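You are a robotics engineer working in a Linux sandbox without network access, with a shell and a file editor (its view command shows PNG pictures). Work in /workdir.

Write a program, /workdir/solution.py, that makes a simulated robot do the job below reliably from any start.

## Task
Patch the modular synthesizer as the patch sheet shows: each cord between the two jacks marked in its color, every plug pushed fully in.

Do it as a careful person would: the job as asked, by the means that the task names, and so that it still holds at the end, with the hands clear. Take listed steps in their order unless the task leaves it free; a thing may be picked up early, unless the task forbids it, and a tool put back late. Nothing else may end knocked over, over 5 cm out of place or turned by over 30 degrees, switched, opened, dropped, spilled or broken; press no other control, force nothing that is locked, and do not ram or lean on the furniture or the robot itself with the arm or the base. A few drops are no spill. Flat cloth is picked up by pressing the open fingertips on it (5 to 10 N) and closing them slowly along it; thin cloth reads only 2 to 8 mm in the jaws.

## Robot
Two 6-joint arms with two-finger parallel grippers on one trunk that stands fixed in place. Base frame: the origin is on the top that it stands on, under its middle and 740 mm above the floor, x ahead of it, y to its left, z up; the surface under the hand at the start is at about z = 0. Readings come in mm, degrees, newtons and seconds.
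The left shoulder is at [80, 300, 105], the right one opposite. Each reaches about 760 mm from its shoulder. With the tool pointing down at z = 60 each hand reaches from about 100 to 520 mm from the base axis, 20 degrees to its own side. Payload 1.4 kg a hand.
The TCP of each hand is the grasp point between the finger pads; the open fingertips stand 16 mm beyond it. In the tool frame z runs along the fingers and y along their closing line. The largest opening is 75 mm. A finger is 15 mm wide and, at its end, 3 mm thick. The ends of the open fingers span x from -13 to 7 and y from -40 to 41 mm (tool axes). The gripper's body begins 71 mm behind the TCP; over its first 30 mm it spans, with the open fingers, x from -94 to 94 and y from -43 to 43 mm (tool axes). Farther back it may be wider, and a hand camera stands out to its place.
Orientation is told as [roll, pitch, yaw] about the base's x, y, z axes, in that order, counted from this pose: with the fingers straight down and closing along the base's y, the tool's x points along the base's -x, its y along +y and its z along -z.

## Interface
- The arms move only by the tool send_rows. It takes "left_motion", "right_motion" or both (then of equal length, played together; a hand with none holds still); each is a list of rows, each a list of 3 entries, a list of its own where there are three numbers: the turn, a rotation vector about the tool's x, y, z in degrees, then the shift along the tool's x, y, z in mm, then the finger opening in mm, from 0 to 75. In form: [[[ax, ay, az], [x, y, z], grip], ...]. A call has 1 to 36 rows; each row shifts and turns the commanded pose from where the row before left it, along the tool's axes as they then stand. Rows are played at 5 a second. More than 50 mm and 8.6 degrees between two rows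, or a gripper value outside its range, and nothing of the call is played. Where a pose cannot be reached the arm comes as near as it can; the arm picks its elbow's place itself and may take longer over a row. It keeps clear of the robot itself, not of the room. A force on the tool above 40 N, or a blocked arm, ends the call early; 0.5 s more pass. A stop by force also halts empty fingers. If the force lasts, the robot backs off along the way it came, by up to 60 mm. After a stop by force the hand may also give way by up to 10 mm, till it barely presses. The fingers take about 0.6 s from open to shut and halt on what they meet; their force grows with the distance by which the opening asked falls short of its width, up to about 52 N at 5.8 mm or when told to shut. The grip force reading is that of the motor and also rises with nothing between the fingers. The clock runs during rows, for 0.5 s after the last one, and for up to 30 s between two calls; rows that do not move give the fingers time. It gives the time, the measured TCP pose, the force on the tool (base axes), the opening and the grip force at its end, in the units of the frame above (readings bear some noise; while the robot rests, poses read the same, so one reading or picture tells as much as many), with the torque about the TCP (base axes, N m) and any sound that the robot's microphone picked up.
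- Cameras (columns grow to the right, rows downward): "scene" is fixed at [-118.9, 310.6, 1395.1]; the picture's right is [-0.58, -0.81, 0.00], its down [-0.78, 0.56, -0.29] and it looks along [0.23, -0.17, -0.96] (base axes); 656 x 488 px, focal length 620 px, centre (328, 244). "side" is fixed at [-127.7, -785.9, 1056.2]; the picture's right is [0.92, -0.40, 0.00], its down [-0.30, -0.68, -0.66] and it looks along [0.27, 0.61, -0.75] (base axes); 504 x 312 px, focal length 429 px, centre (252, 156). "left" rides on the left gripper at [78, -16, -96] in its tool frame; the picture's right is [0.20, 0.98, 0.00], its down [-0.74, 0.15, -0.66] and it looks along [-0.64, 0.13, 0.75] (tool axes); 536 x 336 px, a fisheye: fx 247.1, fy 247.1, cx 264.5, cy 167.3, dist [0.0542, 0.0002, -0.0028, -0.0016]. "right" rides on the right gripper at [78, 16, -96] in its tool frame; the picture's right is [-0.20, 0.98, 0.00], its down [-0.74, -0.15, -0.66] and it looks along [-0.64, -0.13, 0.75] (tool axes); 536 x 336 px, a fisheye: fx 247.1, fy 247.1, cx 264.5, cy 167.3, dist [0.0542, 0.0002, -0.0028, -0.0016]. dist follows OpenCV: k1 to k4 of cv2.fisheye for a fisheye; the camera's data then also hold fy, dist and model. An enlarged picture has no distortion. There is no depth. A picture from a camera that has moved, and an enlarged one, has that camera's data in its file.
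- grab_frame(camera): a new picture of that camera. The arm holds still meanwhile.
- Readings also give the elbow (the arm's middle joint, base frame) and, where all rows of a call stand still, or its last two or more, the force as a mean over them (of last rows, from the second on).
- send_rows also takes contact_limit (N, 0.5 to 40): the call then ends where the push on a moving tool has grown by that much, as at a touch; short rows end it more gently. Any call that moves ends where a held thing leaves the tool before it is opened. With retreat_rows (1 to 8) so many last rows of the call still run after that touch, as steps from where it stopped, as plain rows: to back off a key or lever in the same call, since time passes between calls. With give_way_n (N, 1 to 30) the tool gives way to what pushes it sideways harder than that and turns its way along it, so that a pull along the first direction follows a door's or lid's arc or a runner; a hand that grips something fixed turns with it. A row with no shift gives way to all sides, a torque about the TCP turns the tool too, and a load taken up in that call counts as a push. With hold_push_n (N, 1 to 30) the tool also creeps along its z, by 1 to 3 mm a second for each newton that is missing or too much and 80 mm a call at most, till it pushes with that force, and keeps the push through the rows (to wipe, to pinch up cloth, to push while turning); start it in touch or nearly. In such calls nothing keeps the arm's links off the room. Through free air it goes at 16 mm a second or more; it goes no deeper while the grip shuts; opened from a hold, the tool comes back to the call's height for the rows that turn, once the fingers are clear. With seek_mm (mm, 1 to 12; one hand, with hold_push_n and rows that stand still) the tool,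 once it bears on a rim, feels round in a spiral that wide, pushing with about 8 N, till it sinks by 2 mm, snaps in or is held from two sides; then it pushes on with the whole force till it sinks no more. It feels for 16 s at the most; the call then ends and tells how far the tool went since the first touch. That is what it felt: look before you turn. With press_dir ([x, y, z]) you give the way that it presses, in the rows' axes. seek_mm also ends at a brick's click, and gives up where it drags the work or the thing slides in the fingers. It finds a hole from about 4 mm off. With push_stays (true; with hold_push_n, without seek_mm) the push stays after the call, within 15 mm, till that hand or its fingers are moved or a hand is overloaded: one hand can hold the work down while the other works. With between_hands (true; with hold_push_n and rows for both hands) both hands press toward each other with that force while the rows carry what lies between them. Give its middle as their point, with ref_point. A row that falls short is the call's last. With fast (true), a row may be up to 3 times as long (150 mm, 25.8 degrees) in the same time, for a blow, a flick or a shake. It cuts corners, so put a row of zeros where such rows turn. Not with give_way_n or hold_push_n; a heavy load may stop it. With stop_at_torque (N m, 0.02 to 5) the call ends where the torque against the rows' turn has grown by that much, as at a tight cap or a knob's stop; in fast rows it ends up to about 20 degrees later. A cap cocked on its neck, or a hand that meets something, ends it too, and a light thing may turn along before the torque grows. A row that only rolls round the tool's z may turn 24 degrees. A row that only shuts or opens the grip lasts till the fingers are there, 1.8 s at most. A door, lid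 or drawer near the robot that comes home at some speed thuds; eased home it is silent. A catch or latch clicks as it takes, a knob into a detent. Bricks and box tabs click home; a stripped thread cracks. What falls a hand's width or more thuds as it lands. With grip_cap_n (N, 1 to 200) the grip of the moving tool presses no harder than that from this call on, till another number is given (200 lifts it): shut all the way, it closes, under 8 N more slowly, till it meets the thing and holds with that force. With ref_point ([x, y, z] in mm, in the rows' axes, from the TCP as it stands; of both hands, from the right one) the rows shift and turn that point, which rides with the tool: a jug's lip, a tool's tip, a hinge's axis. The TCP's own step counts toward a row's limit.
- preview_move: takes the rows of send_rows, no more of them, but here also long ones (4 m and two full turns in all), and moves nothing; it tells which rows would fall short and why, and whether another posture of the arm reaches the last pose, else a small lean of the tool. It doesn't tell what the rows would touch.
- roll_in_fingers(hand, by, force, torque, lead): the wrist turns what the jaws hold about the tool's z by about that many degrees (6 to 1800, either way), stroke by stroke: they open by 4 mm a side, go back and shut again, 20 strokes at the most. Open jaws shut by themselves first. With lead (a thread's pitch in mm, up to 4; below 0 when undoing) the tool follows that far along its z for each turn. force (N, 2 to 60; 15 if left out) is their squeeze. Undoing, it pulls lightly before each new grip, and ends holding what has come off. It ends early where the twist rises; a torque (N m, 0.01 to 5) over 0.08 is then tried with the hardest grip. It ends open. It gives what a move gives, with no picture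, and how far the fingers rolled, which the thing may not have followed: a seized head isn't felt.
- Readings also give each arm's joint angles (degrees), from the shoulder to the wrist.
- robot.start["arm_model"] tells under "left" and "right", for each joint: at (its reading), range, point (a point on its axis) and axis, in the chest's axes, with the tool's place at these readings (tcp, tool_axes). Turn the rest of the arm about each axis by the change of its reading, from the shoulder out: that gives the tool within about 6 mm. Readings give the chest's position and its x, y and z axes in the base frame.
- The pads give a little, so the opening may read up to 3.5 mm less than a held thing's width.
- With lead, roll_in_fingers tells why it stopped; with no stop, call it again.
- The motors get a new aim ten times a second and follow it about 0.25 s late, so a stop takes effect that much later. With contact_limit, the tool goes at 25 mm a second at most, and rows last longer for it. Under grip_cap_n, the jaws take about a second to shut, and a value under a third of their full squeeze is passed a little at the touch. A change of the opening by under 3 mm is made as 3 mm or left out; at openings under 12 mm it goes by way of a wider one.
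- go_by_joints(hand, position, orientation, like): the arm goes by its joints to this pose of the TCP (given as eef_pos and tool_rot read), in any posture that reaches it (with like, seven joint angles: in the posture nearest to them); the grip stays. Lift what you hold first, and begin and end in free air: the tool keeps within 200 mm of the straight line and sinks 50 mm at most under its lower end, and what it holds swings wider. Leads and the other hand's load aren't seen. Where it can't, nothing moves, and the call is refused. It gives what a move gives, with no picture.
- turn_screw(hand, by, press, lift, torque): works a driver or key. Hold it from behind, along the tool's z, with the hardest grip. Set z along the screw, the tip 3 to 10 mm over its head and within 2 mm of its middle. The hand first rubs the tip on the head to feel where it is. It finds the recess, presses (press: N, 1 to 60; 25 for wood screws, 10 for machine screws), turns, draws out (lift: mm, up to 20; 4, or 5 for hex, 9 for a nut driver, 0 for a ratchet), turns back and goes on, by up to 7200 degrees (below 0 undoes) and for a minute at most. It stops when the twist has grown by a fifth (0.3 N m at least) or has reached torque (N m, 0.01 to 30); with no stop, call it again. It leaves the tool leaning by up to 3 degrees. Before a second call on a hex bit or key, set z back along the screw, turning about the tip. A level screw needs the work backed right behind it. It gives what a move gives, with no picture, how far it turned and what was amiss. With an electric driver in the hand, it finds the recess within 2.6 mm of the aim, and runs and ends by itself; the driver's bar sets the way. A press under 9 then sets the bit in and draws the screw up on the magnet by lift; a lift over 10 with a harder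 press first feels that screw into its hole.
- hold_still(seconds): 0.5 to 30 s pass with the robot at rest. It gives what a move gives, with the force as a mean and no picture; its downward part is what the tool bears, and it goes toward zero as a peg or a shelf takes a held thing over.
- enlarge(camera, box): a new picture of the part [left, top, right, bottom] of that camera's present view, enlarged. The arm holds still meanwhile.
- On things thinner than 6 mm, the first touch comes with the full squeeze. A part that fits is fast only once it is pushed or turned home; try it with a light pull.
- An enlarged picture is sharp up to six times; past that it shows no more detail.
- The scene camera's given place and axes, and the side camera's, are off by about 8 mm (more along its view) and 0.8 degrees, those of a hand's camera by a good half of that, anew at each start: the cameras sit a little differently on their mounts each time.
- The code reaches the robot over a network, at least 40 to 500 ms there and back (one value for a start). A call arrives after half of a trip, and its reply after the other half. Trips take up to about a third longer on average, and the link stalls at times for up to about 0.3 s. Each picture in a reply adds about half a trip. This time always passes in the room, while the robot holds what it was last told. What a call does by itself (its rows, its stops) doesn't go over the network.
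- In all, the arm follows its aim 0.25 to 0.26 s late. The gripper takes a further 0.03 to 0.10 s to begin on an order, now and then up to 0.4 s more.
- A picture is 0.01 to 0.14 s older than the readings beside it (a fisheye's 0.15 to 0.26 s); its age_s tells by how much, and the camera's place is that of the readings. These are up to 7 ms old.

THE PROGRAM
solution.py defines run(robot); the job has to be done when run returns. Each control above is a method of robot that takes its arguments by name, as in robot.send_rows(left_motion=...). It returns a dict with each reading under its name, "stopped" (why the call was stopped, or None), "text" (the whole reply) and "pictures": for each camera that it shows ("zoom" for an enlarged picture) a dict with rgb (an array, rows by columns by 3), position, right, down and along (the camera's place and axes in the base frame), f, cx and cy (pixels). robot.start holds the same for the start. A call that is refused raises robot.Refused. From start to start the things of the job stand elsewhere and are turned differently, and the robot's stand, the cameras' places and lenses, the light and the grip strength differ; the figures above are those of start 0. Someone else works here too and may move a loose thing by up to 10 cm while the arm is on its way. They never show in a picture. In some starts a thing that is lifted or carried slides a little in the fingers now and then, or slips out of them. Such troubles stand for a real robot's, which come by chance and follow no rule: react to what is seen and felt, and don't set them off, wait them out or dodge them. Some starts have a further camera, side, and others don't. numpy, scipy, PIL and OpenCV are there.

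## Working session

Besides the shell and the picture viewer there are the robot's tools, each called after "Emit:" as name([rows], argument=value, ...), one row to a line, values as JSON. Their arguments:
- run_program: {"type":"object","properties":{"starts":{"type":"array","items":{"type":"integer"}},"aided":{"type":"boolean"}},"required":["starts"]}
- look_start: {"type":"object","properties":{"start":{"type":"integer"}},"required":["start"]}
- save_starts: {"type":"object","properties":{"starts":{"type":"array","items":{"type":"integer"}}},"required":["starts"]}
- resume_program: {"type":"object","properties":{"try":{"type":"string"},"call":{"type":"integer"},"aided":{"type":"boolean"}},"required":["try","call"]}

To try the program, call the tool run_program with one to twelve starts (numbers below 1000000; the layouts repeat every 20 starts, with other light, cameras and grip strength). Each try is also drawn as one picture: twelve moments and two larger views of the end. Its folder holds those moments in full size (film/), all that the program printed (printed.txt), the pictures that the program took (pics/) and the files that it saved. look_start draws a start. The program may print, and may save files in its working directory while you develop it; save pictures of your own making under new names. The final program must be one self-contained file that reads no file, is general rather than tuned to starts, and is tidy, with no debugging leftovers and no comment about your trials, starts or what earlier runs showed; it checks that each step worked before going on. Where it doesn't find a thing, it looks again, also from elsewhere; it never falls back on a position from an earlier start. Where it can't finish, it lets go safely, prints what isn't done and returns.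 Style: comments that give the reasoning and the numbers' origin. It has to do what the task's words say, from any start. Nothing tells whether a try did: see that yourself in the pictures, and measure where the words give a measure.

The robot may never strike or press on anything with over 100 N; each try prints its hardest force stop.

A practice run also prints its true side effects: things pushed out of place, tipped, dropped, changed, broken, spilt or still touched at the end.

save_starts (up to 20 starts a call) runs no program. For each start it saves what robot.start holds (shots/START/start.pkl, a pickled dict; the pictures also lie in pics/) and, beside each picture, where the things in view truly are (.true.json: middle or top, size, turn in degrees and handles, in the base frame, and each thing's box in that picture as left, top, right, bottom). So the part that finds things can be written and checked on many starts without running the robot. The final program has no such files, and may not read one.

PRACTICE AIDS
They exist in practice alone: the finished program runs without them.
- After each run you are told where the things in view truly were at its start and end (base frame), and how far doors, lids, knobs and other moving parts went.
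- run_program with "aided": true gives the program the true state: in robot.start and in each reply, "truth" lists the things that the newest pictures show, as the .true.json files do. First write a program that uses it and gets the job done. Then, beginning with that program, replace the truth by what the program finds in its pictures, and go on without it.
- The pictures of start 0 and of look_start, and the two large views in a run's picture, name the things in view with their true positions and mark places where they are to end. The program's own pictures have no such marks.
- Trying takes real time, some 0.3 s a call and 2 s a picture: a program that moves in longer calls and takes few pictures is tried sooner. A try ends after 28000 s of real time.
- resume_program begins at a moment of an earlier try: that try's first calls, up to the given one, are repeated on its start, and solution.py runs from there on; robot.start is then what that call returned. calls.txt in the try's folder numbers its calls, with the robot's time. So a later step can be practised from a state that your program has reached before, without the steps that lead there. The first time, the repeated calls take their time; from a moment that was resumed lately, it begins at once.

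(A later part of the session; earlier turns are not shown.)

```bash
cd /workdir; cat m/g_job.py
```

```text
# -------------------------------------------------------------------------------------- the job

LIGHT_GRIP, FULL_GRIP = 6, 200  # a plug turns between the pads under the light one
FREE_HEIGHT = 190.0  # empty fingertips pass over the cords' arches
CARRY_HEIGHT = 145.0  # a carried plug passes over most of them, and hardly pulls on its own cord
SIDEWAYS = np.array([0, 1.0, 0])  # in the tool, the line along which the fingers close
FINE = (3, 1.5, 0.8, 0.4, 0.25)  # edge widths for fitting a plug in a hand's enlarged picture
# Where a hand looks for a plug that the fixed camera can't see: along the walls, on top, outside.
LOOKOUTS = [(x, side * y, z) for side in (-1, 1) for x, y, z in (
    (0, 200, -45), (110, 200, -45), (148, 90, -45), (-40, 90, -45), (50, 90, 8), (10, 350, -45),
    (170, 320, -45))]


class Missed(Trouble):
    """The plug is still in the fingers, but not where it was thought to be."""


class Job:
    def __init__(self, robot):
        self.robot = robot
        self.hands = [Hand(robot, side) for side in ('left', 'right')]
        self.scene = View(robot.start['pictures']['scene'])
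        self.panel = self.plan = None
        self.patch = {}  # colour: its two jacks
        self.seated = set()  # jacks
        self.held = None  # the plug in the fingers, in the tool's frame
        self.failures = dict.fromkeys(COLOURS, 0)  # since each cord's last progress
        self.last_seen = {}  # colour: where its loose end was left
        self.empty_places = []  # plugs that were sighted, but weren't there at a closer look

    # ---- getting about

    def lifted(self, hand, p, R, height):
        """Joints for this pose raised to a height, the fingers tipped outward if need be."""
        p = p + shortfall(p[2], height) * UP
        across = unit(np.cross(p - hand.chain.points[0], UP))
        for tip in range(0, 70, 6):
            try:
                return hand.joints_for(p, turn(tip * across) @ R, 3)
            except Unreachable:
                pass
        raise Unreachable('no way up')

    def travel_height(self, R):
        if self.held is None:
            return FREE_HEIGHT + 16
        return CARRY_HEIGHT + max(-(R @ self.held.at(0))[2], 16)

    def rise(self, hand):
        p, R = hand.pose()
        if p[2] < self.travel_height(R) - 5:
            top = self.lifted(hand, p, R, self.travel_height(R))
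            hand.follow(self.straight(hand, hand.q, top), free=False)

    @staticmethod
    def straight(hand, start, end):
        try:
            return hand.line_path(start, hand.pose(end))
        except Unreachable:
            return list(np.linspace(start, end, 7)[1:])

    def travel(self, hand, p, R, **options):
        """Straight up, across above everything, and straight down to a pose."""
        for other in self.hands:
            if other is not hand:
                self.park(other)
        goal = hand.joints_for(p, R)
        self.rise(hand)
        hand.swing(self.lifted(hand, p, R, self.travel_height(R)), rest=1, **options)
        hand.follow(self.straight(hand, hand.q, goal))

    def park(self, hand):
        if np.abs(hand.q - PARKED).max() > 5:
            self.rise(hand)
            hand.swing(np.r_[hand.q[0], PARKED[1:5], hand.q[5] / 2], PARKED)
            hand.anchor()

    # ---- looking

    def scene_at(self, point, radius):
        box = self.scene.box_round(point, radius, False)
        view = View(self.robot.enlarge(camera='scene', box=box)['pictures']['zoom'])
        return view.moved(self.panel.camera_error) if self.panel else view

    def find_panel(self):
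        for radius in (130, 160, 200):
            self.scene = View(self.robot.grab_frame(camera='scene')['pictures']['scene'])
            origin, yaw = rough_panel(self.scene)
            views = [self.scene_at(origin + turn(yaw * UP) @ [50, y, 0], radius) for y in (95, -95)]
            try:
                return Panel(views, origin, yaw)
            except Trouble:
                continue
        raise Trouble('the synthesizer was not found')

    def calibrate(self, hand):
        """Look at the panel from unlike postures until the arm's errors are known."""
        for q in self.plan.viewpoints(hand):
            if hand.sightings:
                hand.swing((hand.q + q) / 2 + [0, 0, -8, 0, 0, 0], q)
            else:
                self.travel(hand, *hand.pose(q), opening=28)
            if hand.take_bearings(self.panel) and len(hand.sightings) == 6:
                break
        if len(hand.sightings) < 3:
            raise Trouble(f'the {hand.side} camera did not find the panel')

    def sheet_views(self):
        """Views of the sheet: the fixed camera's, then a hand's from several places."""
        middle = self.panel.world([370, 0, 60])
        yield self.scene_at(middle, 260)
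        hand = min(self.hands, key=lambda h: norm(h.chain.points[0] - middle))
        for x, y, z, lean in ((110, 0, 170, 60), (60, 80, 200, 65), (60, -80, 200, 65),
                              (0, 0, 160, 70)):
            try:
                self.travel(hand, self.panel.world([x, y, z]), self.panel.R @ tool_axes(180, -lean))
            except Unreachable:
                continue
            yield hand.look_at(middle, 280)

    def hole(self, jack):
        return self.panel.world(JACKS[jack])

    def plug_in(self, jack, colour, depth=COLLAR):
        return Plug(colour, self.hole(jack) + (MIDDLE - depth) * UP, -UP)

    def open_jacks(self, colour):
        return [jack for jack in self.patch[colour] if jack not in self.seated]

    def jacks_holding(self, colour):
        return [jack for jack, plug in self.plan.standing.items() if plug.colour == colour]

    def gather(self, views, colour):
        """The best sightings of a colour's loose plugs, one for each that is left."""
        plugs, standing = [], [self.plan.standing[jack] for jack in self.jacks_holding(colour)]
        for view in views if len(standing) < 2 else ():
            if (colour, 'plugs') not in view.maps:
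                view.maps[colour, 'plugs'] = lying_plugs(view, colour, self.panel)
            # A standing plug is a coloured spot too.
            plugs += [plug for plug in view.maps[colour, 'plugs'] if all(
                norm(view.pixel(plug.middle) - view.pixel(other.middle))
                > 20 * view.f / norm(plug.middle - view.p) for other in standing)]
        kept = []
        for plug in sorted(plugs, key=lambda plug: -plug.score + 0.06 * sum(
                other.colour == colour and norm(other.middle - plug.middle) < 15
                for other in self.empty_places)):
            if all(norm(plug.middle - other.middle) > 12 for other in kept):
                kept.append(plug)
        return kept[:2 - len(standing)]

    def survey(self):
        """Find the loose plugs with the fixed camera."""
        for hand in self.hands:
            self.park(hand)
        self.plan.views = [self.scene_at(self.panel.world([80, y, -45]), 240)
                           for y in (390, 130, -130, -390)]
        self.plan.loose = [plug for colour in self.patch
                           for plug in self.gather(self.plan.views, colour)]

    def search(self, colour):
        """Find a colour's loose plugs with the hands' cameras, which see behind the case too."""
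        near, views, plugs = self.last_seen.get(colour, self.panel.o), [], []
        for point in sorted(self.panel.world(LOOKOUTS), key=lambda point: norm(point - near)):
            ways = [(choice.cost + 0.01 * norm(point - hand.chain.points[0]), hand, choice)
                    for hand in self.hands for choice in [self.plan.lookout(hand, point)] if choice]
            if not ways:
                continue
            _, hand, choice = min(ways, key=lambda way: way[0])
            self.travel(hand, *choice.poses[0])
            views.append(hand.look_at(point, 100))
            plugs = self.gather(views, colour)
            if len(plugs) + len(self.jacks_holding(colour)) == 2:
                break
        if plugs:
            self.plan.loose = [plug for plug in self.plan.loose if plug.colour != colour] + plugs

    def look_at_held(self, hand):
        p, R = hand.pose()
        view = hand.look_at(p + R @ self.held.at(34), 44)
        return view.placed((view.p - p) @ R, R.T @ view.R)

    def measure_held(self, hand, views, angles):
        """Find the plug in the fingers, from views in the tool's frame and guesses of its angle."""
        colour, middle = self.held.colour, self.held.middle * [1, 0, 1]
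        # The flat pads leave it free only in their own plane.
        fits = [fit_plug(views, Plug(colour, middle, heading(0, angle)), SIDEWAYS,
                         [5, 1, 3, 0.7, 8], FINE) for angle in angles]
        plug = max(fits, key=lambda fit: fit.score)
        if not 11 < hand.width < 15 or plug.score < 0.14:
            raise Trouble(f'the {colour} plug is not in the fingers as it should be')
        self.held = plug

    def standing_proud(self, hand, jack):
        """How far the plug in a jack is seen to stand out from home; None if it isn't seen."""
        home = self.plug_in(jack, self.plan.standing[jack].colour)
        proud = drawn_back(hand.look_at(home.middle + 5 * UP, 42), home)
        if proud is not None:
            self.plan.standing[jack] = self.plug_in(jack, home.colour, COLLAR - proud)
        return proud

    # ---- handling a plug

    def pick(self, hand, plug, backward=False):
        """Take a loose plug by its barrel with the light grip, and lift it a little."""
        def planned():
            choice = self.plan.grasp(hand, plug, backward)
            if choice is None:
                raise Trouble(f'the {plug.colour} plug cannot be taken where it lies')
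            return choice

        def confirmed(views, spread, widths):
            fit = fit_plug(views, plug, side, spread, widths)
            if not any(is_seen(view, fit) for view in views):
                self.empty_places.append(plug)
                raise Trouble(f'the {plug.colour} plug is not where it was seen')
            return fit

        # Two views from either side tell whether it lies flat or leans on something.
        choice, side, views = planned(), unit(np.cross(UP, plug.way)), []
        p, R = choice.poses[0]
        height = max(p[2] + 50, PANEL_TOP + 35)
        for shift in (25, -25):
            q = self.lifted(hand, p + shift * side + 2 * choice.aside, R, height)
            if views:
                hand.swing(q)
            else:
                self.travel(hand, *hand.pose(q), opening=choice.opening)
            views.append(hand.look_at(plug.at(40), 62))
        plug = confirmed(views, [6, 6, 8, 10, 15], (4, 2.5, 1.5, 0.8))
        choice = planned()
        p, R = choice.poses[0]
        away = unit(choice.aside)
        hand.line((p + 6 * away + shortfall(p[2], height - 15) * UP, R),
                  (p + 6 * away + 22 * UP, R), opening=choice.opening)
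        seen = confirmed([hand.look_at(plug.at(38), 48)], [3, 3, 1.5, 3, 3], FINE[:4])
        p = p + (seen.middle - plug.middle) * [1, 1, 0.5]
        hand.settle(p + 2 * away + 12 * UP, R, 1.2)
        if norm(choice.aside) > 4:  # let the wall guide the finger down behind the plug
            p = p - 4 * away - 2 * UP
            hand.line((p + 14 * UP, R), step=4, free=False)
        for again in (True, False):
            hand.line((p - 2.5 * UP, R), step=7, free=False)  # the fingertips just touch down
            hand.command(opening=0, rest=8, grip_cap_n=LIGHT_GRIP)
            self.held = Plug(plug.colour, PINCH, unit(seen.way @ R * [1, 0, 1]))
            hand.line((p + 12 * away + 25 * UP, R), free=False)
            self.measure_held(hand, [self.look_at_held(hand)], [angle_in_fingers(self.held)])
            off = (self.held.middle - PINCH) * [1, 0, 1]
            if not again or off[2] < 4.5 and abs(off[0]) < 6:
                break
            # Held by the very fingertips, a plug would turn out of them when it is swung.
            p = p + 12 * away
            hand.line((p, R), step=7, free=False)
            hand.command(opening=24, rest=3)
            self.held, p, away = None, p + R @ off, 0 * away

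    def swing_upright(self, hand, other_end):
        """Turn the plug between the pads against the back wall, grip it hard and measure it."""
        choice = self.plan.swing(hand, self.held, other_end)
        if choice is None:
            raise Trouble('the back wall is out of reach')
        (p, R), *arc, (look, _) = choice.poses
        toward, angle = unit(R[:, 0] * [1, 1, 0]), angle_in_fingers(self.held)
        if angle < UPRIGHT - 5:
            self.travel(hand, p - 12 * toward, R)
            hand.command(rest=1, grip_cap_n=LIGHT_GRIP)
            hand.settle(p - 3 * toward, R, 1.5)
            # Turning the plug takes about half the grip's force, which bends the soft wrist by
            # a centimetre. Push harder until the hand has truly come over the tip.
            force = 0.5 * LIGHT_GRIP
            hand.line(*arc, step=5, free=False, push=(PINCH, force * toward))
            p, R = arc[-1]
            for _ in range(3):
                short = (p - hand.pose()[0]) @ toward
                if short < 2:
                    break
                force += 0.3 * short
                hand.line((p, R), step=4, free=False, push=(PINCH, force * toward))
            hand.line((look - 36 * UP, R), free=False)
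            hand.command(rest=4, grip_cap_n=FULL_GRIP)
            self.held = Plug(self.held.colour, self.held.middle + [-4, 0, 3], HELD_UPRIGHT.way)
        else:
            R = arc[-1][1]
            self.travel(hand, look - 20 * UP, R, grip_cap_n=FULL_GRIP)
        views = []
        for height in (-20, 0):
            hand.line((look + height * UP, R))
            views.append(self.look_at_held(hand))
        self.measure_held(hand, views, (UPRIGHT, 45, 15))

    def enter(self, hand, jack):
        """Set the upright plug into a jack, as far as it goes without force, and open the fingers."""
        choice = self.plan.insertion(hand, self.held, jack)
        if choice is None:
            raise Trouble(f'{jack_name(jack)} is out of reach')
        p, R = choice.poses[0]
        self.travel(hand, p + 16 * UP, R)
        hand.take_bearings(self.panel)
        slid = drawn_back(self.look_at_held(hand), self.held) or 0
        if abs(slid) > 2:
            raise Missed('the plug has slid in the fingers')
        ahead, aside = unit(R[:, 0] * [1, 1, 0]), R[:, 1]
        if len(self.plan.standing) > 1:
            # Sweep cords away from the jack with the shaft, or the collar would clamp them.
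            circle = heading(azimuth_of(ahead) + np.arange(0, 361, 45))
            hand.line((p + 3 * UP, R), *[(p + 2.5 * UP + 17 * way, R) for way in circle],
                      (p + 5 * UP, R), step=15, free=False, rest=0)
        # The camera judges least well how far the tip is from it, so try that way first.
        for shift in (0, 2.5 * ahead, -2.5 * ahead, 2.5 * aside, -2.5 * aside, 5 * ahead,
                      -5 * ahead):
            hand.settle(p + shift + 4 * UP, R)
            hand.line((p + shift - 15 * UP, R), step=5, free=False)
            if hand.pose()[0][2] < p[2] - 6:
                self.push(hand, self.held.at(0), 4, 8, 11, 14)
                hand.command(np.linspace(hand.aim_q, hand.q, 3)[1:])
                if hand.pose()[0][2] < p[2] - 11:
                    break
            hand.line((p + shift + 6 * UP, R), step=8, free=False)
        else:
            raise Missed(f'the plug did not enter {jack_name(jack)}')
        self.plan.standing[jack] = self.plug_in(jack, self.held.colour, p[2] - hand.pose()[0][2])
        self.held = None
        hand.command(opening=26, rest=4)
        self.standing_proud(hand, jack)

    @staticmethod
    def push(hand, tip, *forces):
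        """Push a plug straight down; True if it was heard to snap in.

        A command that merely lies below the plug would bend the soft wrist and jam the shaft,
        so each joint is given the very torque of a vertical push.
        """
        return 'snap' in hand.command([hand.pushing(hand.q, tip, -force * UP) for force in forces])

    def grip_standing(self, hand, jack):
        """Close the open fingers deep on a plug that stands between them; returns how it is held."""
        plug, R = self.plan.standing[jack], hand.pose()[1]
        R = turn(np.degrees(np.cross(R[:, 1], -UP * R[2, 1]))) @ R
        hand.settle(plug.middle - R @ DEEP_PINCH, R, 1.0)
        hand.command(opening=0, rest=6, grip_cap_n=FULL_GRIP)
        if not 11 < hand.width < 14.5:
            if hand.width < 3:
                del self.plan.standing[jack]
                self.seated.discard(jack)
            raise Trouble(f'the {plug.colour} plug in {jack_name(jack)} was not gripped')
        return plug.seen_from(*hand.pose())

    def push_home(self, hand, jack):
        """Grip the plug anew, so that nothing strains it sideways, push it home and check it."""
        tip = self.grip_standing(hand, jack).at(0)
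        snapped = self.push(hand, tip, 6, 12, 17, 21, 24, 27) or self.push(hand, tip, 27, 30, 33)
        if snapped:
            self.push(hand, tip, 22)
        hand.command(np.linspace(hand.aim_q, hand.q, 4)[1:])
        self.let_go(hand, 35)
        hand.take_bearings(self.panel)
        proud = self.standing_proud(hand, jack)
        if not (snapped if proud is None else proud < (2.5 if snapped else 1.2)):
            raise Trouble(f'the plug is not home in {jack_name(jack)}')
        self.seated.add(jack)

    def pull_out(self, hand, jack):
        """Take a plug out of the jack it stands in, held as if it had been swung upright."""
        choice = self.plan.insertion(hand, HELD_UPRIGHT, jack, 28)
        if choice is None:
            raise Trouble(f'{jack_name(jack)} is out of reach')
        R = choice.poses[0][1]
        p, ahead = self.plan.standing[jack].middle - R @ DEEP_PINCH, unit(R[:, 0] * [1, 1, 0])
        # Coming down in front of the plug, the fingers brush its cord back and don't pinch it.
        self.travel(hand, p + 14 * ahead + 35 * UP, R, opening=28)
        hand.take_bearings(self.panel)
        self.standing_proud(hand, jack)
        hand.line((p + 14 * ahead + 8 * UP, R), step=12)
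        self.held = self.grip_standing(hand, jack)
        p, R = hand.pose()
        depth = PANEL_TOP - self.plan.standing.pop(jack).at(0)[2]
        self.seated.discard(jack)
        for force in (0, 8, 16, 24):
            hand.line((p + (depth + 10) * UP, R), step=7, free=False,
                      push=(self.held.at(0), force * UP))
            if hand.pose()[0][2] > p[2] + depth:
                return
        self.plan.standing[jack], self.held = self.plug_in(jack, self.held.colour, depth), None
        raise Trouble(f'the plug did not come out of {jack_name(jack)}')

    def let_go(self, hand, up):
        hand.command(opening=26, rest=4, grip_cap_n=FULL_GRIP)
        self.held = None
        p, R = hand.pose()
        hand.follow(self.straight(hand, hand.q, self.lifted(hand, p, R, p[2] + up)), free=False)

    def lay_down(self, hand, spot):
        choice = self.plan.laying(hand, self.held, spot)
        if choice is None:
            raise Trouble('no place to lay the plug')
        p, R = choice.poses[0]
        self.travel(hand, p + 20 * UP, R)
        hand.settle(p + 10 * UP, R, 2)
        hand.line((p, R), step=5, free=False)
        self.let_go(hand, 30)

    # ---- deciding

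    def destination(self, hand, colour, own, other_end):
        """(cost, jack): a plug's own jack if the hand and the cord reach it, else one to rest in.

        A plug that rests loosely in a spare jack drags nothing, and either hand can take it on.
        """
        taken = sum(self.patch.values(), [])
        ways = []
        for jack in set(range(len(JACKS))) - set(self.plan.standing):
            stretch = shortfall(SLACK, cord_needed(other_end, self.hole(jack)))
            if jack == own:
                ways.append((3 * stretch, jack))
            elif jack not in self.patch[colour]:
                ways.append((50 + 3 * stretch + 8 * (jack in taken)
                             + 0.05 * norm(JACKS[jack] - JACKS[own]), jack))
        best = np.inf, None
        for cost, jack in sorted(ways):
            if cost < best[0]:
                cost += cost_of(self.plan.insertion(hand, HELD_UPRIGHT, jack))
                best = min(best, (cost, jack), key=lambda way: way[0])
        return best

    def carry_to(self, hand, jack, other_end, measured):
        """Take the held plug to a jack; it is swung upright first unless it is known to be."""
        colour = self.held.colour
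        for _ in range(5):
            if not measured:
                self.swing_upright(hand, other_end)
            measured = False
            if angle_in_fingers(self.held) >= UPRIGHT - 11:
                try:
                    self.enter(hand, jack)
                except Missed:
                    continue
                if jack in self.patch[colour]:
                    self.push_home(hand, jack)
                return
        raise Trouble(f'the {colour} plug would not go into {jack_name(jack)}')

    def bring(self, plug, own, other_end):
        """Lay a plug that is turned the wrong way, or too far off, where it can be taken on."""
        grasps = [(choice.cost + 20 * backward, hand, backward) for hand in self.hands
                  for backward in (False, True)
                  for choice in [self.plan.grasp(hand, plug, backward)] if choice]
        best = np.inf, None, None, None
        for cost, spot in self.plan.spots(plug, [other_end.at(PLUG_END)])[:200]:
            if not grasps or cost + min(g[0] for g in grasps) >= best[0]:
                break
            ways = []
            for effort, hand, backward in grasps:
                held = Plug(plug.colour, PINCH, heading(180 * backward, 0 if backward else 8))
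                ways.append((effort + cost_of(self.plan.laying(hand, held, spot)), hand, backward))
            effort, hand, backward = min(ways, key=lambda way: way[0])
            if cost + effort < best[0]:
                cost += effort + min(cost_of(self.plan.grasp(h, spot)) for h in self.hands)
                best = min(best, (cost, spot, hand, backward), key=lambda way: way[0])
        _, spot, hand, backward = best
        if spot is not None:
            self.pick(hand, plug, backward)
            self.last_seen[plug.colour] = spot.middle
            self.lay_down(hand, spot)
        return spot is not None

    def own_jacks(self, colour, ends):
        """For each end of a cord its jack. Ends that passed each other would twist it to a loop."""
        jacks = sorted(self.patch[colour], key=lambda jack: JACKS[jack, 1])
        for k, jack in enumerate(jacks):
            for n, end in enumerate(ends):
                if self.plan.standing.get(jack) is end:
                    return jacks if k == n else jacks[::-1]
        first, second = (self.panel.local(end.middle)[1] for end in ends)
        return jacks if first < second else jacks[::-1]

    def advance(self, colour):
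        """Do the next thing that this cord needs."""
        standing = self.jacks_holding(colour)
        for jack in set(standing) & set(self.open_jacks(colour)):
            hand = min(self.hands, key=lambda h: cost_of(self.plan.insertion(h, HELD_UPRIGHT, jack)))
            self.pull_out(hand, jack)
            return self.carry_to(hand, jack, self.hole(jack), True)
        if len(self.plan.lying(colour)) + len(standing) < 2:
            self.search(colour)
        loose = sorted(self.plan.lying(colour), key=lambda plug: self.panel.distance(plug.middle))
        ends = loose + [self.plan.standing[jack] for jack in standing]
        if len(ends) < 2:
            raise Trouble(f'a {colour} plug was not found')
        ways = []
        for k, (plug, own) in enumerate(zip(ends, self.own_jacks(colour, ends))):
            other = ends[1 - k]
            source = None if k < len(loose) else standing[k - len(loose)]
            if source is not None and (loose or source == own):
                continue
            for hand in self.hands:
                if source is None:
                    cost = cost_of(self.plan.grasp(hand, plug)) + 60 * k
                    if cost < np.inf:
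                        cost += cost_of(self.plan.swing(hand, HELD_LEVEL, other.at(PLUG_END)))
                else:  # the end that is ahead goes on first
                    cost = cost_of(self.plan.insertion(hand, HELD_UPRIGHT, source, 28)) \
                        - 0.1 * cord_needed(other, self.hole(own))
                if cost < np.inf:
                    more, jack = self.destination(hand, colour, own, other)
                    ways.append((cost + more, hand, plug, source, jack, other))
        cost, hand, plug, source, jack, other = min(ways, key=lambda way: way[0],
                                                    default=[np.inf] * 6)
        if cost == np.inf:
            if any(self.bring(plug, None, ends[1 - k]) for k, plug in enumerate(loose)):
                return
            raise Trouble(f'the {colour} plug cannot be reached')
        self.last_seen[colour] = (other if len(loose) == 2 else plug).middle
        if source is None:
            self.pick(hand, plug)
        else:
            self.pull_out(hand, source)
        self.carry_to(hand, jack, other.at(PLUG_END), source is not None)

    def recover(self):
        """After trouble: lay down what is still held, and get the fingers open and clear."""
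        for hand in self.hands:
            if self.held is not None and hand.opening == 0 and hand.width > 5:
                ends = [self.hole(jack) for jack in self.jacks_holding(self.held.colour)] \
                    + [self.last_seen.get(self.held.colour, hand.p)]
                for _, spot in self.plan.spots(self.held, ends[:1]):
                    if self.plan.laying(hand, self.held, spot):
                        self.lay_down(hand, spot)
                        break
            if hand.opening == 0:
                self.let_go(hand, 25)
        self.held = None

    def next_colour(self):
        """A cord that is half done; else the one nearest, so that none is drawn over another.

        A cord that keeps failing waits until the others are done; None if nothing is left.
        """
        def rank(colour):
            nearness = [self.panel.distance(plug.middle) for plug in self.plan.lying(colour)]
            return (self.failures[colour] // 3, -len(self.jacks_holding(colour)),
                    min(nearness, default=999))
        left = [c for c in self.patch if self.open_jacks(c) and self.failures[c] < 4]
        return min(left, key=rank, default=None)

    def prepare(self):
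        for hand in self.hands:
            hand.swing(hand.q + [0, 0, -12, -8, 0, 0], PARKED)
        self.panel = self.find_panel()
        self.plan = Planner(self.panel, self.hands, self.panel.world(SHEET_DOTS + [350, 0, -61]))
        for hand in self.hands:
            self.calibrate(hand)
        for hand in self.hands:
            self.park(hand)
        reading = next(filter(None, (read_sheet(v, self.panel) for v in self.sheet_views())), None)
        if reading is None:
            raise Trouble('the patch sheet could not be read')
        self.patch, self.plan.sheet = reading

    def work(self):
        self.prepare()
        for _ in range(45):
            self.survey()
            colour = self.next_colour()
            if colour is None:
                break
            try:
                self.advance(colour)
                self.failures[colour], self.empty_places = 0, []
            except Trouble as trouble:
                print(f'Trying again: {trouble}.')
                self.failures[colour] += 1
                self.recover()


def run(robot):
    Job(robot).work()
```

```bash
cd /workdir; sed -n 1,32p m/f_plan.py; cat m/c_plug.py m/d_sheet.py
```

```text
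# --------------------------------------------------------------------------------- the planning

PINCH = np.array([-3.0, 0, 9])  # where in the tool the pads hold a barrel that lies on the mat
DEEP_PINCH = np.array([-3.0, 0, 6])  # and where they can hold one that stands in a jack
UPRIGHT = 67.0  # the angle from the tool's x to a plug that has been swung upright
SWING_LEAN = 90 - UPRIGHT  # so the tool leans this much while it holds a plug vertical
PARKED = np.array([-105.0, 10, 80, 75, 90, 0])  # outward, out of the fixed camera's way
SLACK = 280.0  # of a cord's 370 mm, what is left to span when it has risen over the case
HELD_LEVEL, HELD_UPRIGHT = (Plug('', PINCH, heading(0, angle)) for angle in (22, UPRIGHT))
FINGER_SHAPE = [  # z in the tool, the two edges' x, thickness
    (16, -6, 5, 3), (4, -17, 7, 5), (-10, -30, 9, 7), (-28, -50, 10, 13), (-46, -94, 10, 19)]


def tool_axes(azimuth, lean, roll=0.0):
    """The tool with its x (camera side) toward the azimuth, the fingers leaning that way."""
    x, z = heading(azimuth, lean), heading(azimuth, lean - 90)
    return turn(roll * heading(azimuth)) @ np.stack([x, np.cross(z, x), z], 1)


def angle_in_fingers(held):
    return np.degrees(np.arctan2(held.way[2], held.way[0]))


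def gripper_points(hand, opening):
    """Points all over the gripper in the tool's frame: 8 on the fingertips first, 8 on the camera last."""
    levels = np.concatenate([np.linspace(a, b, 3)[:2] for a, b in zip(FINGER_SHAPE, FINGER_SHAPE[1:])]
                            + [FINGER_SHAPE[-1:]])
    fingers = [[x, side * (opening / 2 + thick), z] for z, back, front, thick in levels
               for x in np.linspace(back, front, 4 if z > -10 else 7) for side in (-1, 1)]
    body = list(itertools.product(np.linspace(-96, 10, 7), (-43, 0, 43), (-65, -100)))
    camera = hand.mount_p + [13, 0, -15] + 12 * np.array(list(itertools.product((-1, 1), repeat=3)))
    return np.vstack([fingers, body, camera])
# ------------------------------------------------------------------------------------ the plugs
# A quarter-inch plug, measured from its tip: the shaft, a metal collar, the coloured barrel and
# a tapered strain relief. Collar and barrel are equally thick.

COLLAR, BARREL, MIDDLE, RELIEF, PLUG_END = 30.0, 38.5, 50.0, 61.0, 72.0
SHAFT_RADIUS, BARREL_RADIUS = 3.175, 7.0
# Each colour's range of hue, and the saturation that the beige mat itself shows in that range.
COLOURS = {'red': (-15, 11, 0.1), 'orange': (19, 35, 0.3), 'yellow': (42, 66, 0.25),
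           'green': (90, 155, 0.1), 'blue': (200, 240, 0.1), 'purple': (255, 310, 0.1)}


def colourfulness(rgb, colour):
    """How strongly each pixel shows this colour, from 0 to about 0.7."""
    low, high, floor = COLOURS[colour]
    hue, saturation, value = cv2.split(cv2.cvtColor(rgb.astype(np.float32), cv2.COLOR_RGB2HSV))
    beyond = np.abs(wrapped(hue - (low + high) / 2)) - (high - low) / 2
    saturation = saturation * value / (value + 12)  # the hue of a nearly black pixel is noise
    return np.clip(1 - beyond / 6, 0, 1) * np.maximum(saturation - floor, 0)


def tint_of(view, colour):
    if colour not in view.maps:
        view.maps[colour] = colourfulness(view.rgb, colour)
    return view.maps[colour]


@dataclass
class Plug:
    colour: str
    middle: np.ndarray  # of the barrel
    way: np.ndarray  # unit vector toward the tip
    score: float = 0.0

    def at(self, from_tip):
        return self.middle + np.multiply.outer(MIDDLE - np.asarray(from_tip, float), self.way)

    def seen_from(self, p, R):
        return Plug(self.colour, (self.middle - p) @ R, self.way @ R, self.score)

    def carried_by(self, p, R):
        return Plug(self.colour, p + R @ self.middle, R @ self.way, self.score)


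def outline():
    """The plug's edges in pieces of five points, and whether each piece bounds the colour.

    A point is: distance from the tip, offset to the side, offset toward the camera, the same for
    an end face (whose far rim is the outline if it is turned to the camera), offset along the
    picture of the axis; then the outward direction, as to the side and along the axis.
    """
    pieces, t = [], np.linspace(0, 1, 5)

    def add(coloured, *columns):
        pieces.append((np.stack(np.broadcast_arrays(*columns), -1), coloured))

    for side in (-1, 1):
        for start in (3, 12, 21):
            add(False, start + 7 * t, side * SHAFT_RADIUS, 0, 0, 0, side, 0)
        add(False, COLLAR + 1 + 6 * t, side * BARREL_RADIUS, 0, 0, 0, side, 0)
        for start in (BARREL + 1, MIDDLE):
            add(True, start + 10 * t, side * BARREL_RADIUS, 0, 0, 0, side, 0)
        angle = side * np.radians(40 * t)
        add(False, SHAFT_RADIUS, SHAFT_RADIUS * np.sin(angle), 0, 0, SHAFT_RADIUS * np.cos(angle),
            np.sin(angle), np.cos(angle))
        for start in (5, 35):
            angle = side * np.radians(start + 25 * t)
            add(True, BARREL, BARREL_RADIUS * np.sin(angle), BARREL_RADIUS * np.cos(angle),
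                0, 0, 0, 1)
        angle = side * np.radians(42 + 22 * t)
        across, depth = BARREL_RADIUS * np.sin(angle), BARREL_RADIUS * np.cos(angle)
        add(False, COLLAR, across, 0, depth, 0, 0, 1)
        add(True, RELIEF, across, 0, -depth, 0, 0, -1)
    return np.concatenate([p for p, _ in pieces]), np.array([c for _, c in pieces])


OUTLINE, COLOURED = outline()


def outline_points(view, middles, ways):
    """The outline's points and outward directions for many poses of a plug."""
    sight = unit(middles - view.p)
    facing = np.sum(sight * ways, -1, keepdims=True)
    side = unit(np.cross(ways, sight))
    near, along = unit(facing * ways - sight), unit(ways - facing * sight)
    directions = np.stack([ways, side, near, near * np.sign(facing), along], 1)
    offsets = np.c_[MIDDLE - OUTLINE[:, 0], OUTLINE[:, 1:5]]
    return middles[:, None] + offsets @ directions, OUTLINE[:, 5:] @ np.stack([side, along], 1)


def edge_strengths(view, colour, middles, ways, width):
    """For many poses, the contrast across each piece of the outline, width mm to either side."""
    blur = round(max(0.6, 0.6 * width * view.f / norm(middles[0] - view.p)), 1)
    if (colour, blur) not in view.maps:
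        # The logarithm makes an edge in the gripper's shadow count as much as one in the light.
        layers = np.dstack([tint_of(view, colour), np.log(view.rgb + 20.0) / 3])
        view.maps[colour, blur] = cv2.GaussianBlur(layers.astype(np.float32), (0, 0), blur)
    points, outward = outline_points(view, middles, ways)
    inside, outside = points - width * outward, points + width * outward
    step = view.sample(view.maps[colour, blur], inside) - view.sample(view.maps[colour, blur],
                                                                     outside)
    step = step * (view.sees(inside) & view.sees(outside))[..., None]
    step = step.reshape(len(middles), -1, 5, 4).mean(2)
    return np.where(COLOURED, step[..., 0], norm(step[..., 1:]))


def outline_score(strengths, metal):
    """Roots keep a single strong edge from outvoting many weak ones."""
    roots = np.sign(strengths) * np.sqrt(np.abs(strengths) + 0.01) - 0.1
    return np.average(roots, -1, np.where(COLOURED, 1, metal))


def fit_plug(views, guess, side, spread, widths, tries=600):
    """The pose near a guess whose outline fits the views best, by ever narrower random trials.

    spread is how far the guess may be off: in mm along the plug, toward side and across both,
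    then in degrees toward side and across. widths go from coarse to fine.
    """
    side = unit(side - guess.way * (side @ guess.way))
    frame = np.array([guess.way, side, np.cross(guess.way, side)])
    rng, spread = np.random.default_rng(0), np.array(spread, float)
    mean, scatter = np.zeros(5), np.eye(5)
    for width in np.repeat(widths, 3):
        trials = rng.multivariate_normal(mean, scatter, tries)
        x = trials * spread
        middles, ways = guess.middle + x[:, :3] @ frame, heading(x[:, 3], x[:, 4]) @ frame
        # At a coarse width the shaft's reflections would mislead, so the colour leads there.
        scores = np.mean([outline_score(edge_strengths(view, guess.colour, middles, ways, width),
                                        0.4 if width > 1 else 1.0) for view in views], 0)
        order = np.argsort(0.004 * (trials ** 2).sum(1) - scores)[:tries // 10]
        mean = trials[order[:tries // 30]].mean(0)
        scatter = 1.5 * np.cov(trials[order].T) + np.diag(np.minimum(
            0.25 * width * np.array([1, 1, 1, 2, 2]) / spread, 0.5) ** 2)
    best = order[:tries // 30]
    return Plug(guess.colour, middles[best].mean(0), unit(ways[best].mean(0)), scores[order[0]])


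def colouring(view, colour, middles, ways):
    """For many poses, how well the colour fills the barrel and stops at the metal.

    A plug gets up to 0.5, while a cord, a wooden edge or a plug taken the wrong way gets 0 or less.
    """
    sides = unit(np.cross(ways, middles - view.p))

    def tints(start, end, half_width):
        places = np.array([(MIDDLE - along, across) for along in np.linspace(start, end, 6)
                           for across in np.linspace(-half_width, half_width, 5)])
        return view.sample(tint_of(view, colour),
                           middles[:, None] + places @ np.stack([ways, sides], 1))

    # A highlight may blank a third of the barrel's width.
    low, high = np.percentile(tints(BARREL + 4, RELIEF - 3, 5), [40, 85], 1)
    metal = np.median(np.c_[tints(10, COLLAR - 4, 1.5), tints(COLLAR, BARREL - 6, 4)], 1)
    return np.minimum((low - 2 * metal) / (high + 0.02), 0.5)


def is_seen(view, plug):
    """Whether a fitted plug is real: its outline fits, and its colour is in the right place."""
    filled = colouring(view, plug.colour, plug.middle[None], plug.way[None])[0]
    return plug.score > 0.17 and filled > 0.15 and view.sees(plug.at([12, 62])).all()


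def lying_plugs(view, colour, panel):
    """Plugs of a colour that lie in a view of the mat, however they are turned."""
    per_mm = view.f / norm(view.at_height(view.size / 2, MAT_TOP) - view.p)
    # A barrel is a spot of colour that is wider than the cord and narrower than the table.
    disc = cv2.getStructuringElement(cv2.MORPH_ELLIPSE, (int(3 * per_mm) * 2 + 1,) * 2)
    spots = cv2.morphologyEx(tint_of(view, colour), cv2.MORPH_OPEN, disc)
    spots = cv2.GaussianBlur(spots, (0, 0), 4 * per_mm)
    spots -= cv2.GaussianBlur(spots, (0, 0), 12 * per_mm)
    peaks = np.argwhere((spots == cv2.dilate(spots, disc, iterations=3)) & (spots > 0.01))
    along, across, azimuth = np.mgrid[-2:7:4, -3:4:3, 0:360:10].reshape(3, -1)
    ways, guesses = heading(azimuth), []
    shifts = along[:, None] * ways + across[:, None] * heading(azimuth + 90)
    for row, column in sorted(peaks, key=lambda peak: -spots[tuple(peak)])[:25]:
        on_top, on_mat = (view.at_height([column, row], z + BARREL_RADIUS)
                          for z in (PANEL_TOP, MAT_TOP))
        if panel.local(on_mat)[0] > MAT_BACK + 30:  # the sheet has coloured spots too
            continue
        # Near the case's edge a spot may be on top of it or down beside it.
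        inside = -panel.beside(on_top)
        for spot in [on_top] * int(inside > -2) + [on_mat] * int(inside < 8):
            middles = spot + shifts
            scores = outline_score(edge_strengths(view, colour, middles, ways, 2.5), 0.7) \
                + 0.1 * colouring(view, colour, middles, ways).clip(-1)
            best = scores.argmax()
            guesses += [Plug(colour, middles[best], ways[best], scores[best])]
    found = [fit_plug([view], guess, np.cross(UP, guess.way), [3, 2, 1, 10, 10], (2, 1), 150)
             for guess in sorted(guesses, key=lambda plug: -plug.score)[:6] if guess.score > 0.15]
    return [plug for plug in found if plug.score > 0.22 and is_seen(view, plug)]


def drawn_back(view, plug):
    """How far the barrel is seen behind this pose, along its axis; None if it isn't seen."""
    shifts = np.arange(-8, 26, 0.25)
    scores = outline_score(edge_strengths(view, plug.colour, plug.at(MIDDLE + shifts),
                                          np.tile(plug.way, (len(shifts), 1)), 0.8), 0.0)
    return shifts[scores.argmax()] if scores.max() > 0.12 else None


# ------------------------------------------------------------------------------------ the sheet
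# It leans back by 30 degrees behind the mat and draws the sixteen jacks as the panel has them:
# a coloured disc where a plug belongs, else a small dark dot. Places as measured on it, from the
# middle of the front row's drawing, with their heights over the table.

SHEET_DOTS = np.array([[25.0 * row, 168.0 - 48 * column, 103.0 + 43 * row]
                       for row in (0, 1) for column in range(8)])


def read_sheet(view, panel):
    """{colour: [jack, jack]} and where the sheet stands, or None if this view doesn't tell."""
    per_mm = view.f / norm(panel.world([370, 0, 60]) - view.p)
    image = view.rgb.astype(np.float32)
    paper = cv2.morphologyEx(image, cv2.MORPH_CLOSE, np.ones((int(24 * per_mm) | 1,) * 2))
    ink = (1 - (image / (paper + 1)).min(2)) * (paper.min(2) > 0.6 * paper.max(2))
    spots = cv2.GaussianBlur(ink, (0, 0), 2.5 * per_mm) - cv2.GaussianBlur(ink, (0, 0), 9 * per_mm)

    def search(xs, ys, yaws):
        shifts = np.array([[x, y, -PANEL_TOP] for x in xs for y in ys])
        best = -np.inf, None, None
        for yaw in yaws:
            dots = panel.world(shifts[:, None] + SHEET_DOTS @ turn(yaw * UP).T)
            # Every dot has to be there, so a strong one doesn't make up for a missing one.
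            score = np.tanh(view.sample(spots, dots) / 0.2).mean(1)
            if score.max() > best[0]:
                best = score.max(), (*shifts[score.argmax(), :2], yaw), dots[score.argmax()]
        return best

    _, (x, y, yaw), _ = search(np.arange(280, 500, 4), np.arange(-260, 260, 4), range(-30, 31, 2))
    near = np.arange(-4, 4.1, 1)
    score, _, dots = search(x + near, y + near, yaw + near / 3)
    if score < 0.6 or not view.sees(dots, 3).all():
        return None
    # Within 4 mm of a dot's middle a disc is all colour, while a line drawn across is not.
    on_sheet = np.array([unit(dots[0] - dots[1]), unit(dots[8] - dots[0])])
    patches = dots[:, None] + np.mgrid[-4:5, -4:5].reshape(2, -1).T @ on_sheet
    tints = np.array([np.median(view.sample(tint_of(view, colour), patches), 1)
                      for colour in COLOURS])
    patch = {}
    for jack in np.flatnonzero(tints.max(0) > 0.1):
        patch.setdefault(list(COLOURS)[tints[:, jack].argmax()], []).append(int(jack))
    unused = np.delete(view.sample(image.max(2) / (paper.max(2) + 1), patches).min(1),
                       sum(patch.values(), []))
    if not patch or any(len(jacks) != 2 for jacks in patch.values()) or (unused > 0.6).any():
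        return None
    return patch, dots
```

```bash
cd /workdir; cat dbg.py; echo ------; cat var.py; echo ------; cat t3.py; echo -----; cat ed.py; echo ----; cat lg.sh; echo ----; cat sv.py; echo ---; cat lib.py
```

```text
# ---------------- development only
import pickle,time,os,functools,traceback
np.set_printoptions(precision=1,suppress=True,linewidth=200)
LOGF=open('log.txt','w'); J={}; T0=time.time()
def log(*a):
    j=J.get('job'); t=max(h.reply['time'] for h in j.hands) if j else 0
    print('%4.0f'%t,*a,file=LOGF,flush=True)
def fp(p,loc=True):
    pan=J['job'].panel; m=pan.local(p.middle) if loc else p.middle; w=p.way@pan.R if loc else p.way
    if not loc: return '%s %.0f,%.0f a%.0f s%.2f'%(m.round().astype(int)[::2],m[1],wrapped(azimuth_of(w)),angle_in_fingers(p),p.score)
    return '%s%s az%.0f r%.0f'%(p.colour[0],m.round().astype(int),azimuth_of(w)%360,np.degrees(np.arcsin(w[2])))
N=[0]
def save(tag,im):
    N[0]+=1; cv2.imwrite('d%03d_%s.jpg'%(N[0],tag),im[...,::-1],[1,85]); return N[0]
def draw(v,ps):
    im=v.rgb.copy()
    for p in ps:
        for u in v.pixel(outline_points(v,p.middle[None],p.way[None])[0])[0]: cv2.circle(im,tuple(int(x*16) for x in np.clip(u,-99,999)),24 if len(ps)==1 else 10,(255,0,255),-1,cv2.LINE_AA,4)
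    return im
def wrap(cls,name,pre=None,post=None):
    f=getattr(cls,name) if cls else globals()[name]
    def g(*a,**k):
        if pre: pre(*a,**k)
        r=f(*a,**k)
        if post: post(r,*a,**k)
        return r
    setattr(cls,name,g) if cls else globals().__setitem__(name,g)
def az(h): return '%.0f'%(azimuth_of(h.pose()[1][:,0]@J['job'].panel.R)%360)
def hs(h): return '%s p%s f%s w%.1f'%(h.side[0],J['job'].panel.local(h.pose()[0]),h.force,h.width)
def keep(tag,**k):
    def plain(o):
        if isinstance(o,View): return dict(cls='View',**{a:(cv2.imencode('.jpg',b[...,::-1],[1,97])[1] if a=='rgb' else b) for a,b in o.__dict__.items() if a!='maps'})
        if isinstance(o,Plug): return dict(cls='Plug',**o.__dict__)
        if isinstance(o,Panel): return dict(cls='Panel',o=o.o,R=o.R)
        if isinstance(o,dict): return {a:plain(b) for a,b in o.items()}
        if isinstance(o,(list,tuple)): return [plain(b) for b in o]
        return o
    pickle.dump(plain(k),open('k%03d_%s.pkl'%(N[0],tag),'wb'))
class Spy:
    def __init__(s,r): s.r=r; s.truth={}
    def __getattr__(s,n):
        f=getattr(s.r,n)
        if n not in('send_rows','enlarge','go_by_joints','preview_move'): return f
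        def g(**k):
            r=f(**k); J[n]=J.get(n,0)+1
            if n=='send_rows' and (r['stopped'] or 'short' in r['text']): log('TEXT',[l for l in r['text'].split('\n') if 'short' in l or 'stop' in l])
            if r.get('truth'): J.setdefault('truth',[]).append(r['truth']); J['truth']=J['truth'][-4:]
            return r
        return g
_init=Job.__init__
def _i(s,robot): _init(s,Spy(robot)); J['job']=s
Job.__init__=_i
wrap(Job,'calibrate',post=lambda r,s,h:h.side=='right' and log('cal',[len(h.sightings) for h in s.hands],s.panel.o))
def _sv(r,s):
    n=save('survey',np.vstack([np.hstack([draw(v,s.plan.loose) for v in s.plan.views[k:k+2]]) for k in(0,2)]))
    keep('survey',views=s.plan.views,panel=s.panel,truth=J.get('truth'),standing=s.plan.standing,loose=s.plan.loose)
    c=s.next_colour(); log('SURVEY',n,'%d/%d'%(len(s.plan.loose),12-len(s.plan.standing)),*[fp(p) for p in s.plan.loose if p.colour==c],'real %.0f'%(time.time()-T0))
wrap(Job,'survey',post=_sv)
def _fit(r,views,guess,side,spread,widths,tries=600,**k):
    if tries>200 and norm(guess.middle)>60:
        n=save('fit',np.hstack([draw(v,[r]) for v in views])); keep('fit',views=views,guess=guess,fit=r)
        log('     fit',n,fp(r),'s%.2f'%r.score,[int(is_seen(v,r)) for v in views])
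wrap(None,'fit_plug',post=_fit)
def _fh(r,s,views):
    n=save('fit',np.hstack([draw(v,[r]) for v in views])); keep('held',views=views,guess=s.held,fit=r)
    log('     held',n,fp(r,False),''.join(str(int(is_seen(v,r))) for v in views))
wrap(Job,'fit_held',post=_fh)
wrap(Job,'pick',pre=lambda s,h,p,b=False:log(' pick',h.side[0],'back' if b else ''),post=lambda r,s,h,p,b=False:log(' picked',hs(h)))
wrap(Job,'take_standing',pre=lambda s,h,j:log(' take',h.side[0],j),post=lambda r,s,h,j:log('   took',fp(s.held,False),'az',az(h),'w%.1f'%h.width))
def _sw(s,h,e): J['steps']=[]
wrap(Job,'swing_upright',pre=_sw,post=lambda r,s,h,e:log(' swung',len(J['steps']),'w%.1f'%J['steps'][1][0] if len(J['steps'])>1 else '','lag%.0f'%max(x[1] for x in J['steps']),'y%.0f'%s.panel.local(h.pose()[0])[1]))
wrap(Hand,'bear_on',post=lambda r,h,p,R:J.setdefault('steps',[]).append((h.width,norm(h.aim[0]-h.p))))
wrap(Job,'enter',pre=lambda s,h,j:log(' enter',j),post=lambda r,s,h,j:log('   in az',az(h),(s.panel.local(s.held.carried_by(*h.pose()).at(0))-JACKS[j]).round().astype(int)))
wrap(Job,'push',post=lambda r,s,h,*f:log('   pushed',f[-1],'%.1f'%(PANEL_TOP-s.held.carried_by(*h.pose()).at(0)[2]),'snap' if r else '',h.force.round()))
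wrap(Job,'lay_down',pre=lambda s,h,p:log(' lay',h.side,fp(p)))
wrap(Job,'leave_in',post=lambda r,s,h,j:log('   seated' if j in s.seated else '   rests',j))
wrap(None,'drawn_back',post=lambda r,v,p:(log('   back',r,save('back',draw(v,[p]))),keep('back',views=[v],fit=p,r=r)))
def _ga(r,s,views,c):
    if views is not s.plan.views: log('  search',save('search',draw(views[-1],r)),*map(fp,r)); keep('search',views=views[-1:],panel=s.panel,truth=J.get('truth'),colour=c)
wrap(Job,'gather',post=_ga)
Missed.__init__=lambda s,m:(Exception.__init__(s,m),log('   missed:',m))[0]
wrap(Hand,'command',post=lambda r,s,*a,**k:r and 'snap' not in r and log('   heard',r,hs(s)))
wrap(Hand,'take_bearings',post=lambda r,s,p:r or log('   no bearings'))
wrap(Hand,'settle',post=lambda r,s,p,R,w=0.7:w<=1 and log('   settle',s.pose()[0]-p))
wrap(Job,'recover',pre=lambda s:log('   scene',save('trouble',s.scene_at(s.panel.world([60,0,0]),230).rgb)))
_print=print
def print(*a,**k):
    if 'file' in k: _print(*a,**k)
    else: log('!!',*a)
def run(robot):
    try: s=Job(robot); VARIANT(s); s.work()
    except Exception: log('CRASH',traceback.format_exc().replace('\n',' // ')[-500:])
    s=J['job']; save('end',s.scene_at(s.panel.world([60,0,0]),200).rgb); log('END seated',len(s.seated),'previews',J.get('preview_move'),'real %.0f'%(time.time()-T0))
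------
def VARIANT(s):
    if int(s.robot.start['pictures']['scene']['rgb'].sum())%2:
        log('variant B')
        own=s.own_jacks
        def own_jacks(colour,ends):
            j=own(colour,ends)
            if not s.jacks_holding(colour) and cord_needed(ends[1],s.hole(j[1]))<SLACK+15: return j[::-1]
            return j
        s.own_jacks=own_jacks
------
from lib import *
d=load('runs/013_start155/data.pkl')
class R:
    class Refused(Exception): pass
    def go_by_joints(s,**k): raise s.Refused()
    def preview_move(s,**k): return dict(text='')
for yc,x0 in((66,236),(230,205),(66,205),(230,275)):
    r=R(); r.start=start(0); job=Job(r); pan=d['pan']; pan.o=np.array([x0,yc,61.]); pan.R=np.eye(3); job.panel=pan
    pl=Planner(pan,job.hands,pan.world(SHEET_DOTS+[350,0,-61]))
    for h in job.hands:
        t=time.time(); qs=pl.viewpoints(h); print(x0,yc,h.side,len(qs),'%.1fs'%(time.time()-t),*[str(np.r_[pan.local(h.pose(q)[0])[:2],q[[0,3,4,5]]].round().astype(int).tolist()).replace(' ','') for q in qs[:6]])
    Y=dict(blue=(425,385),green=(345,305),yellow=(265,225),purple=(-225,-265),red=(-305,-345),orange=(-385,-425))
    pl.loose=[Plug(c,pan.world([10,y,-45]),heading(180,-2)) for c in Y for y in Y[c]]
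    o=[]
    for p in pl.loose:
        h=job.hands[int(pan.local(p.middle)[1]<0)]; c=pl.grasp(h,p)
        if c is None: o.append('none'); continue
        Rm=c.poses[0][1]; s=pl.swing(h,Plug('',PINCH,unit(p.way@Rm*[1,0,1])),p.middle)
        o.append('%.0f:l%.0f az%.0f r%.0f o%d'%(c.cost,np.degrees(np.arcsin(Rm[2,0])),azimuth_of(Rm[:,0])%360,np.degrees(np.arcsin(Rm[2,1])),c.opening)+(' >y%.0f az%.0f l%.0f'%(pan.local(s.poses[3][0])[1],azimuth_of(s.poses[0][1][:,0])%360,np.degrees(np.arcsin(s.poses[0][1][2,0]))) if s else ' noswing'))
    print('   ',' | '.join(o[::-1][:8]))
-----
def _f(f): return '/workdir/m/'+f+'.py' if '.' not in f else f
def sub(f,a,b):
    s=open(_f(f)).read()
    if s.count(a)!=1: print('EDIT FAILED',f,s.count(a),a[:70]); return
    open(_f(f),'w').write(s.replace(a,b))
def between(f,a,z,b):
    s=open(_f(f)).read(); i=s.find(a); j=s.find(z,i+1) if z else len(s)
    if s.count(a)!=1 or j<0: print('EDIT FAILED',f,s.count(a),j,a[:70]); open('/workdir/failed.txt','a').write(b); return
    open(_f(f),'w').write(s[:i]+b+s[j:])
----
#!/bin/sh
# compact log: lg.sh RUN FROM TO [extra grep -v pattern]
awk -v a=${2:-0} -v b=${3:-99999} '$1>=a && $1<=b' /workdir/runs/$1/log.txt | grep -v "settle\|picked\|TEXT\|pushed 24\|^ *[0-9]*  *fit\|${4:-zzzz}" | sed -e 's/  */ /g; s/\[ /[/g; s/ real [0-9]*//; s/Trying again: //; s/ \[1, 1\]//; s/ \[1\]//; s/\. /  /g; s/\.\]/]/g; s/^ //; s/; the commanded.*//; s/the [a-z]* arm stopped (stopped//; s/ \[[-0-9 ]*\]$//; s/ (the readings.*//' | awk '{t=$1; $1=""; if($2=="SURVEY") printf "\n%s%s",t,$0; else printf " |%s",$0} END{print ""}'
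----
# sv.py RUN cols width n1 n2 ... : montage of debug pictures; n:k = k-th tile of a survey / k-th half of a two-view fit
import sys,glob,cv2,numpy as np
run,cols,w=sys.argv[1],int(sys.argv[2]),int(sys.argv[3]); ims=[]
for a in sys.argv[4:]:
    if '/' in a: run,a=a.split('/')
    n,*k=a.split(':'); f=glob.glob('/workdir/runs/%s/d%03d_*.jpg'%(run,int(n)))[0]; im=cv2.imread(f)
    if 'survey' in f and k: k=int(k[0]); h,ww=im.shape[0]//2,im.shape[1]//2; im=im[k//2*h:k//2*h+h,k%2*ww:k%2*ww+ww]
    elif 'fit' in f and im.shape[1]>1.5*im.shape[0]: k=int(k[0]) if k else 1; ww=im.shape[1]//2; im=im[:,k*ww:k*ww+ww]
    im=cv2.resize(im,(w,im.shape[0]*w//im.shape[1]),interpolation=cv2.INTER_AREA); cv2.putText(im,a,(3,14),0,.5,(0,255,255),1); ims.append(im)
ims+=[ims[0][:1]*0]*(-len(ims)%cols); rows=[]
for k in range(0,len(ims),cols):
    h=max(i.shape[0] for i in ims[k:k+cols]); rows.append(np.hstack([np.pad(i,((0,h-i.shape[0]),(0,0),(0,0))) for i in ims[k:k+cols]]))
cv2.imwrite('/workdir/v/a.png',np.vstack(rows))
---
import glob,pickle,json,sys,time
for f in sorted(glob.glob('/workdir/m/*.py')): exec(compile(open(f).read(),f,'exec'))
np.set_printoptions(precision=1,suppress=True,linewidth=160)
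def revive(o):
    if isinstance(o,dict) and 'cls' in o:
        x=object.__new__(globals()[o['cls']]); x.__dict__.update(o)
        if o['cls']=='View':
            x.maps={}
            if x.rgb.ndim<3: x.rgb=cv2.imdecode(x.rgb,1)[...,::-1].copy()
        return x
    if isinstance(o,dict): return {k:revive(v) for k,v in o.items()}
    if isinstance(o,(list,tuple)): return [revive(i) for i in o]
    return o
def load(f): return revive(pickle.load(open(f,'rb')))
def start(n): return pickle.load(open(f'/workdir/shots/{n}/start.pkl','rb'))
def sheetof(ims,cols,w,out='/workdir/v/a.png'):
    ims=[cv2.resize(i,(w,int(i.shape[0]*w/i.shape[1])),interpolation=cv2.INTER_AREA) for i in ims]; h=max(i.shape[0] for i in ims)
    ims=[np.pad(i if i.ndim==3 else np.dstack([i]*3),((0,h-i.shape[0]),(0,0),(0,0))) for i in ims]; ims+=[ims[0]*0]*(-len(ims)%cols)
    cv2.imwrite(out,np.vstack([np.hstack(ims[k:k+cols]) for k in range(0,len(ims),cols)])[...,::-1].astype(np.uint8))
def dots(im,uv,c=(255,0,255),r=1):
    for u in np.reshape(uv,(-1,2)): cv2.circle(im,tuple(int(round(x*16)) for x in u),int(r*16),c,-1,cv2.LINE_AA,4)
    return im
def pic(f):
    j=json.load(open(f.replace('.png','.json'))); j['rgb']=cv2.imread(f)[...,::-1].copy(); return j
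def run_tiles(run):
    "panel and the surveys' tiles of a run"
    fs=sorted(glob.glob('/workdir/runs/%s/pics/*.png'%run),key=lambda f:int(f.split('/')[-1].split('_')[0]))
    sc=View(pic([f for f in fs if 'scene' in f][1])); z=[]
    for f in fs:
        if 'zoom' in f and json.load(open(f.replace('.png','.json')))['position'][2]>900: z.append(f)
    pan=Panel([View(pic(f)) for f in z[:2]],*rough_panel(sc))
    z=z[3:]; return pan,[[f for f in z[k:k+4]] for k in range(0,len(z)-3,4)]
```

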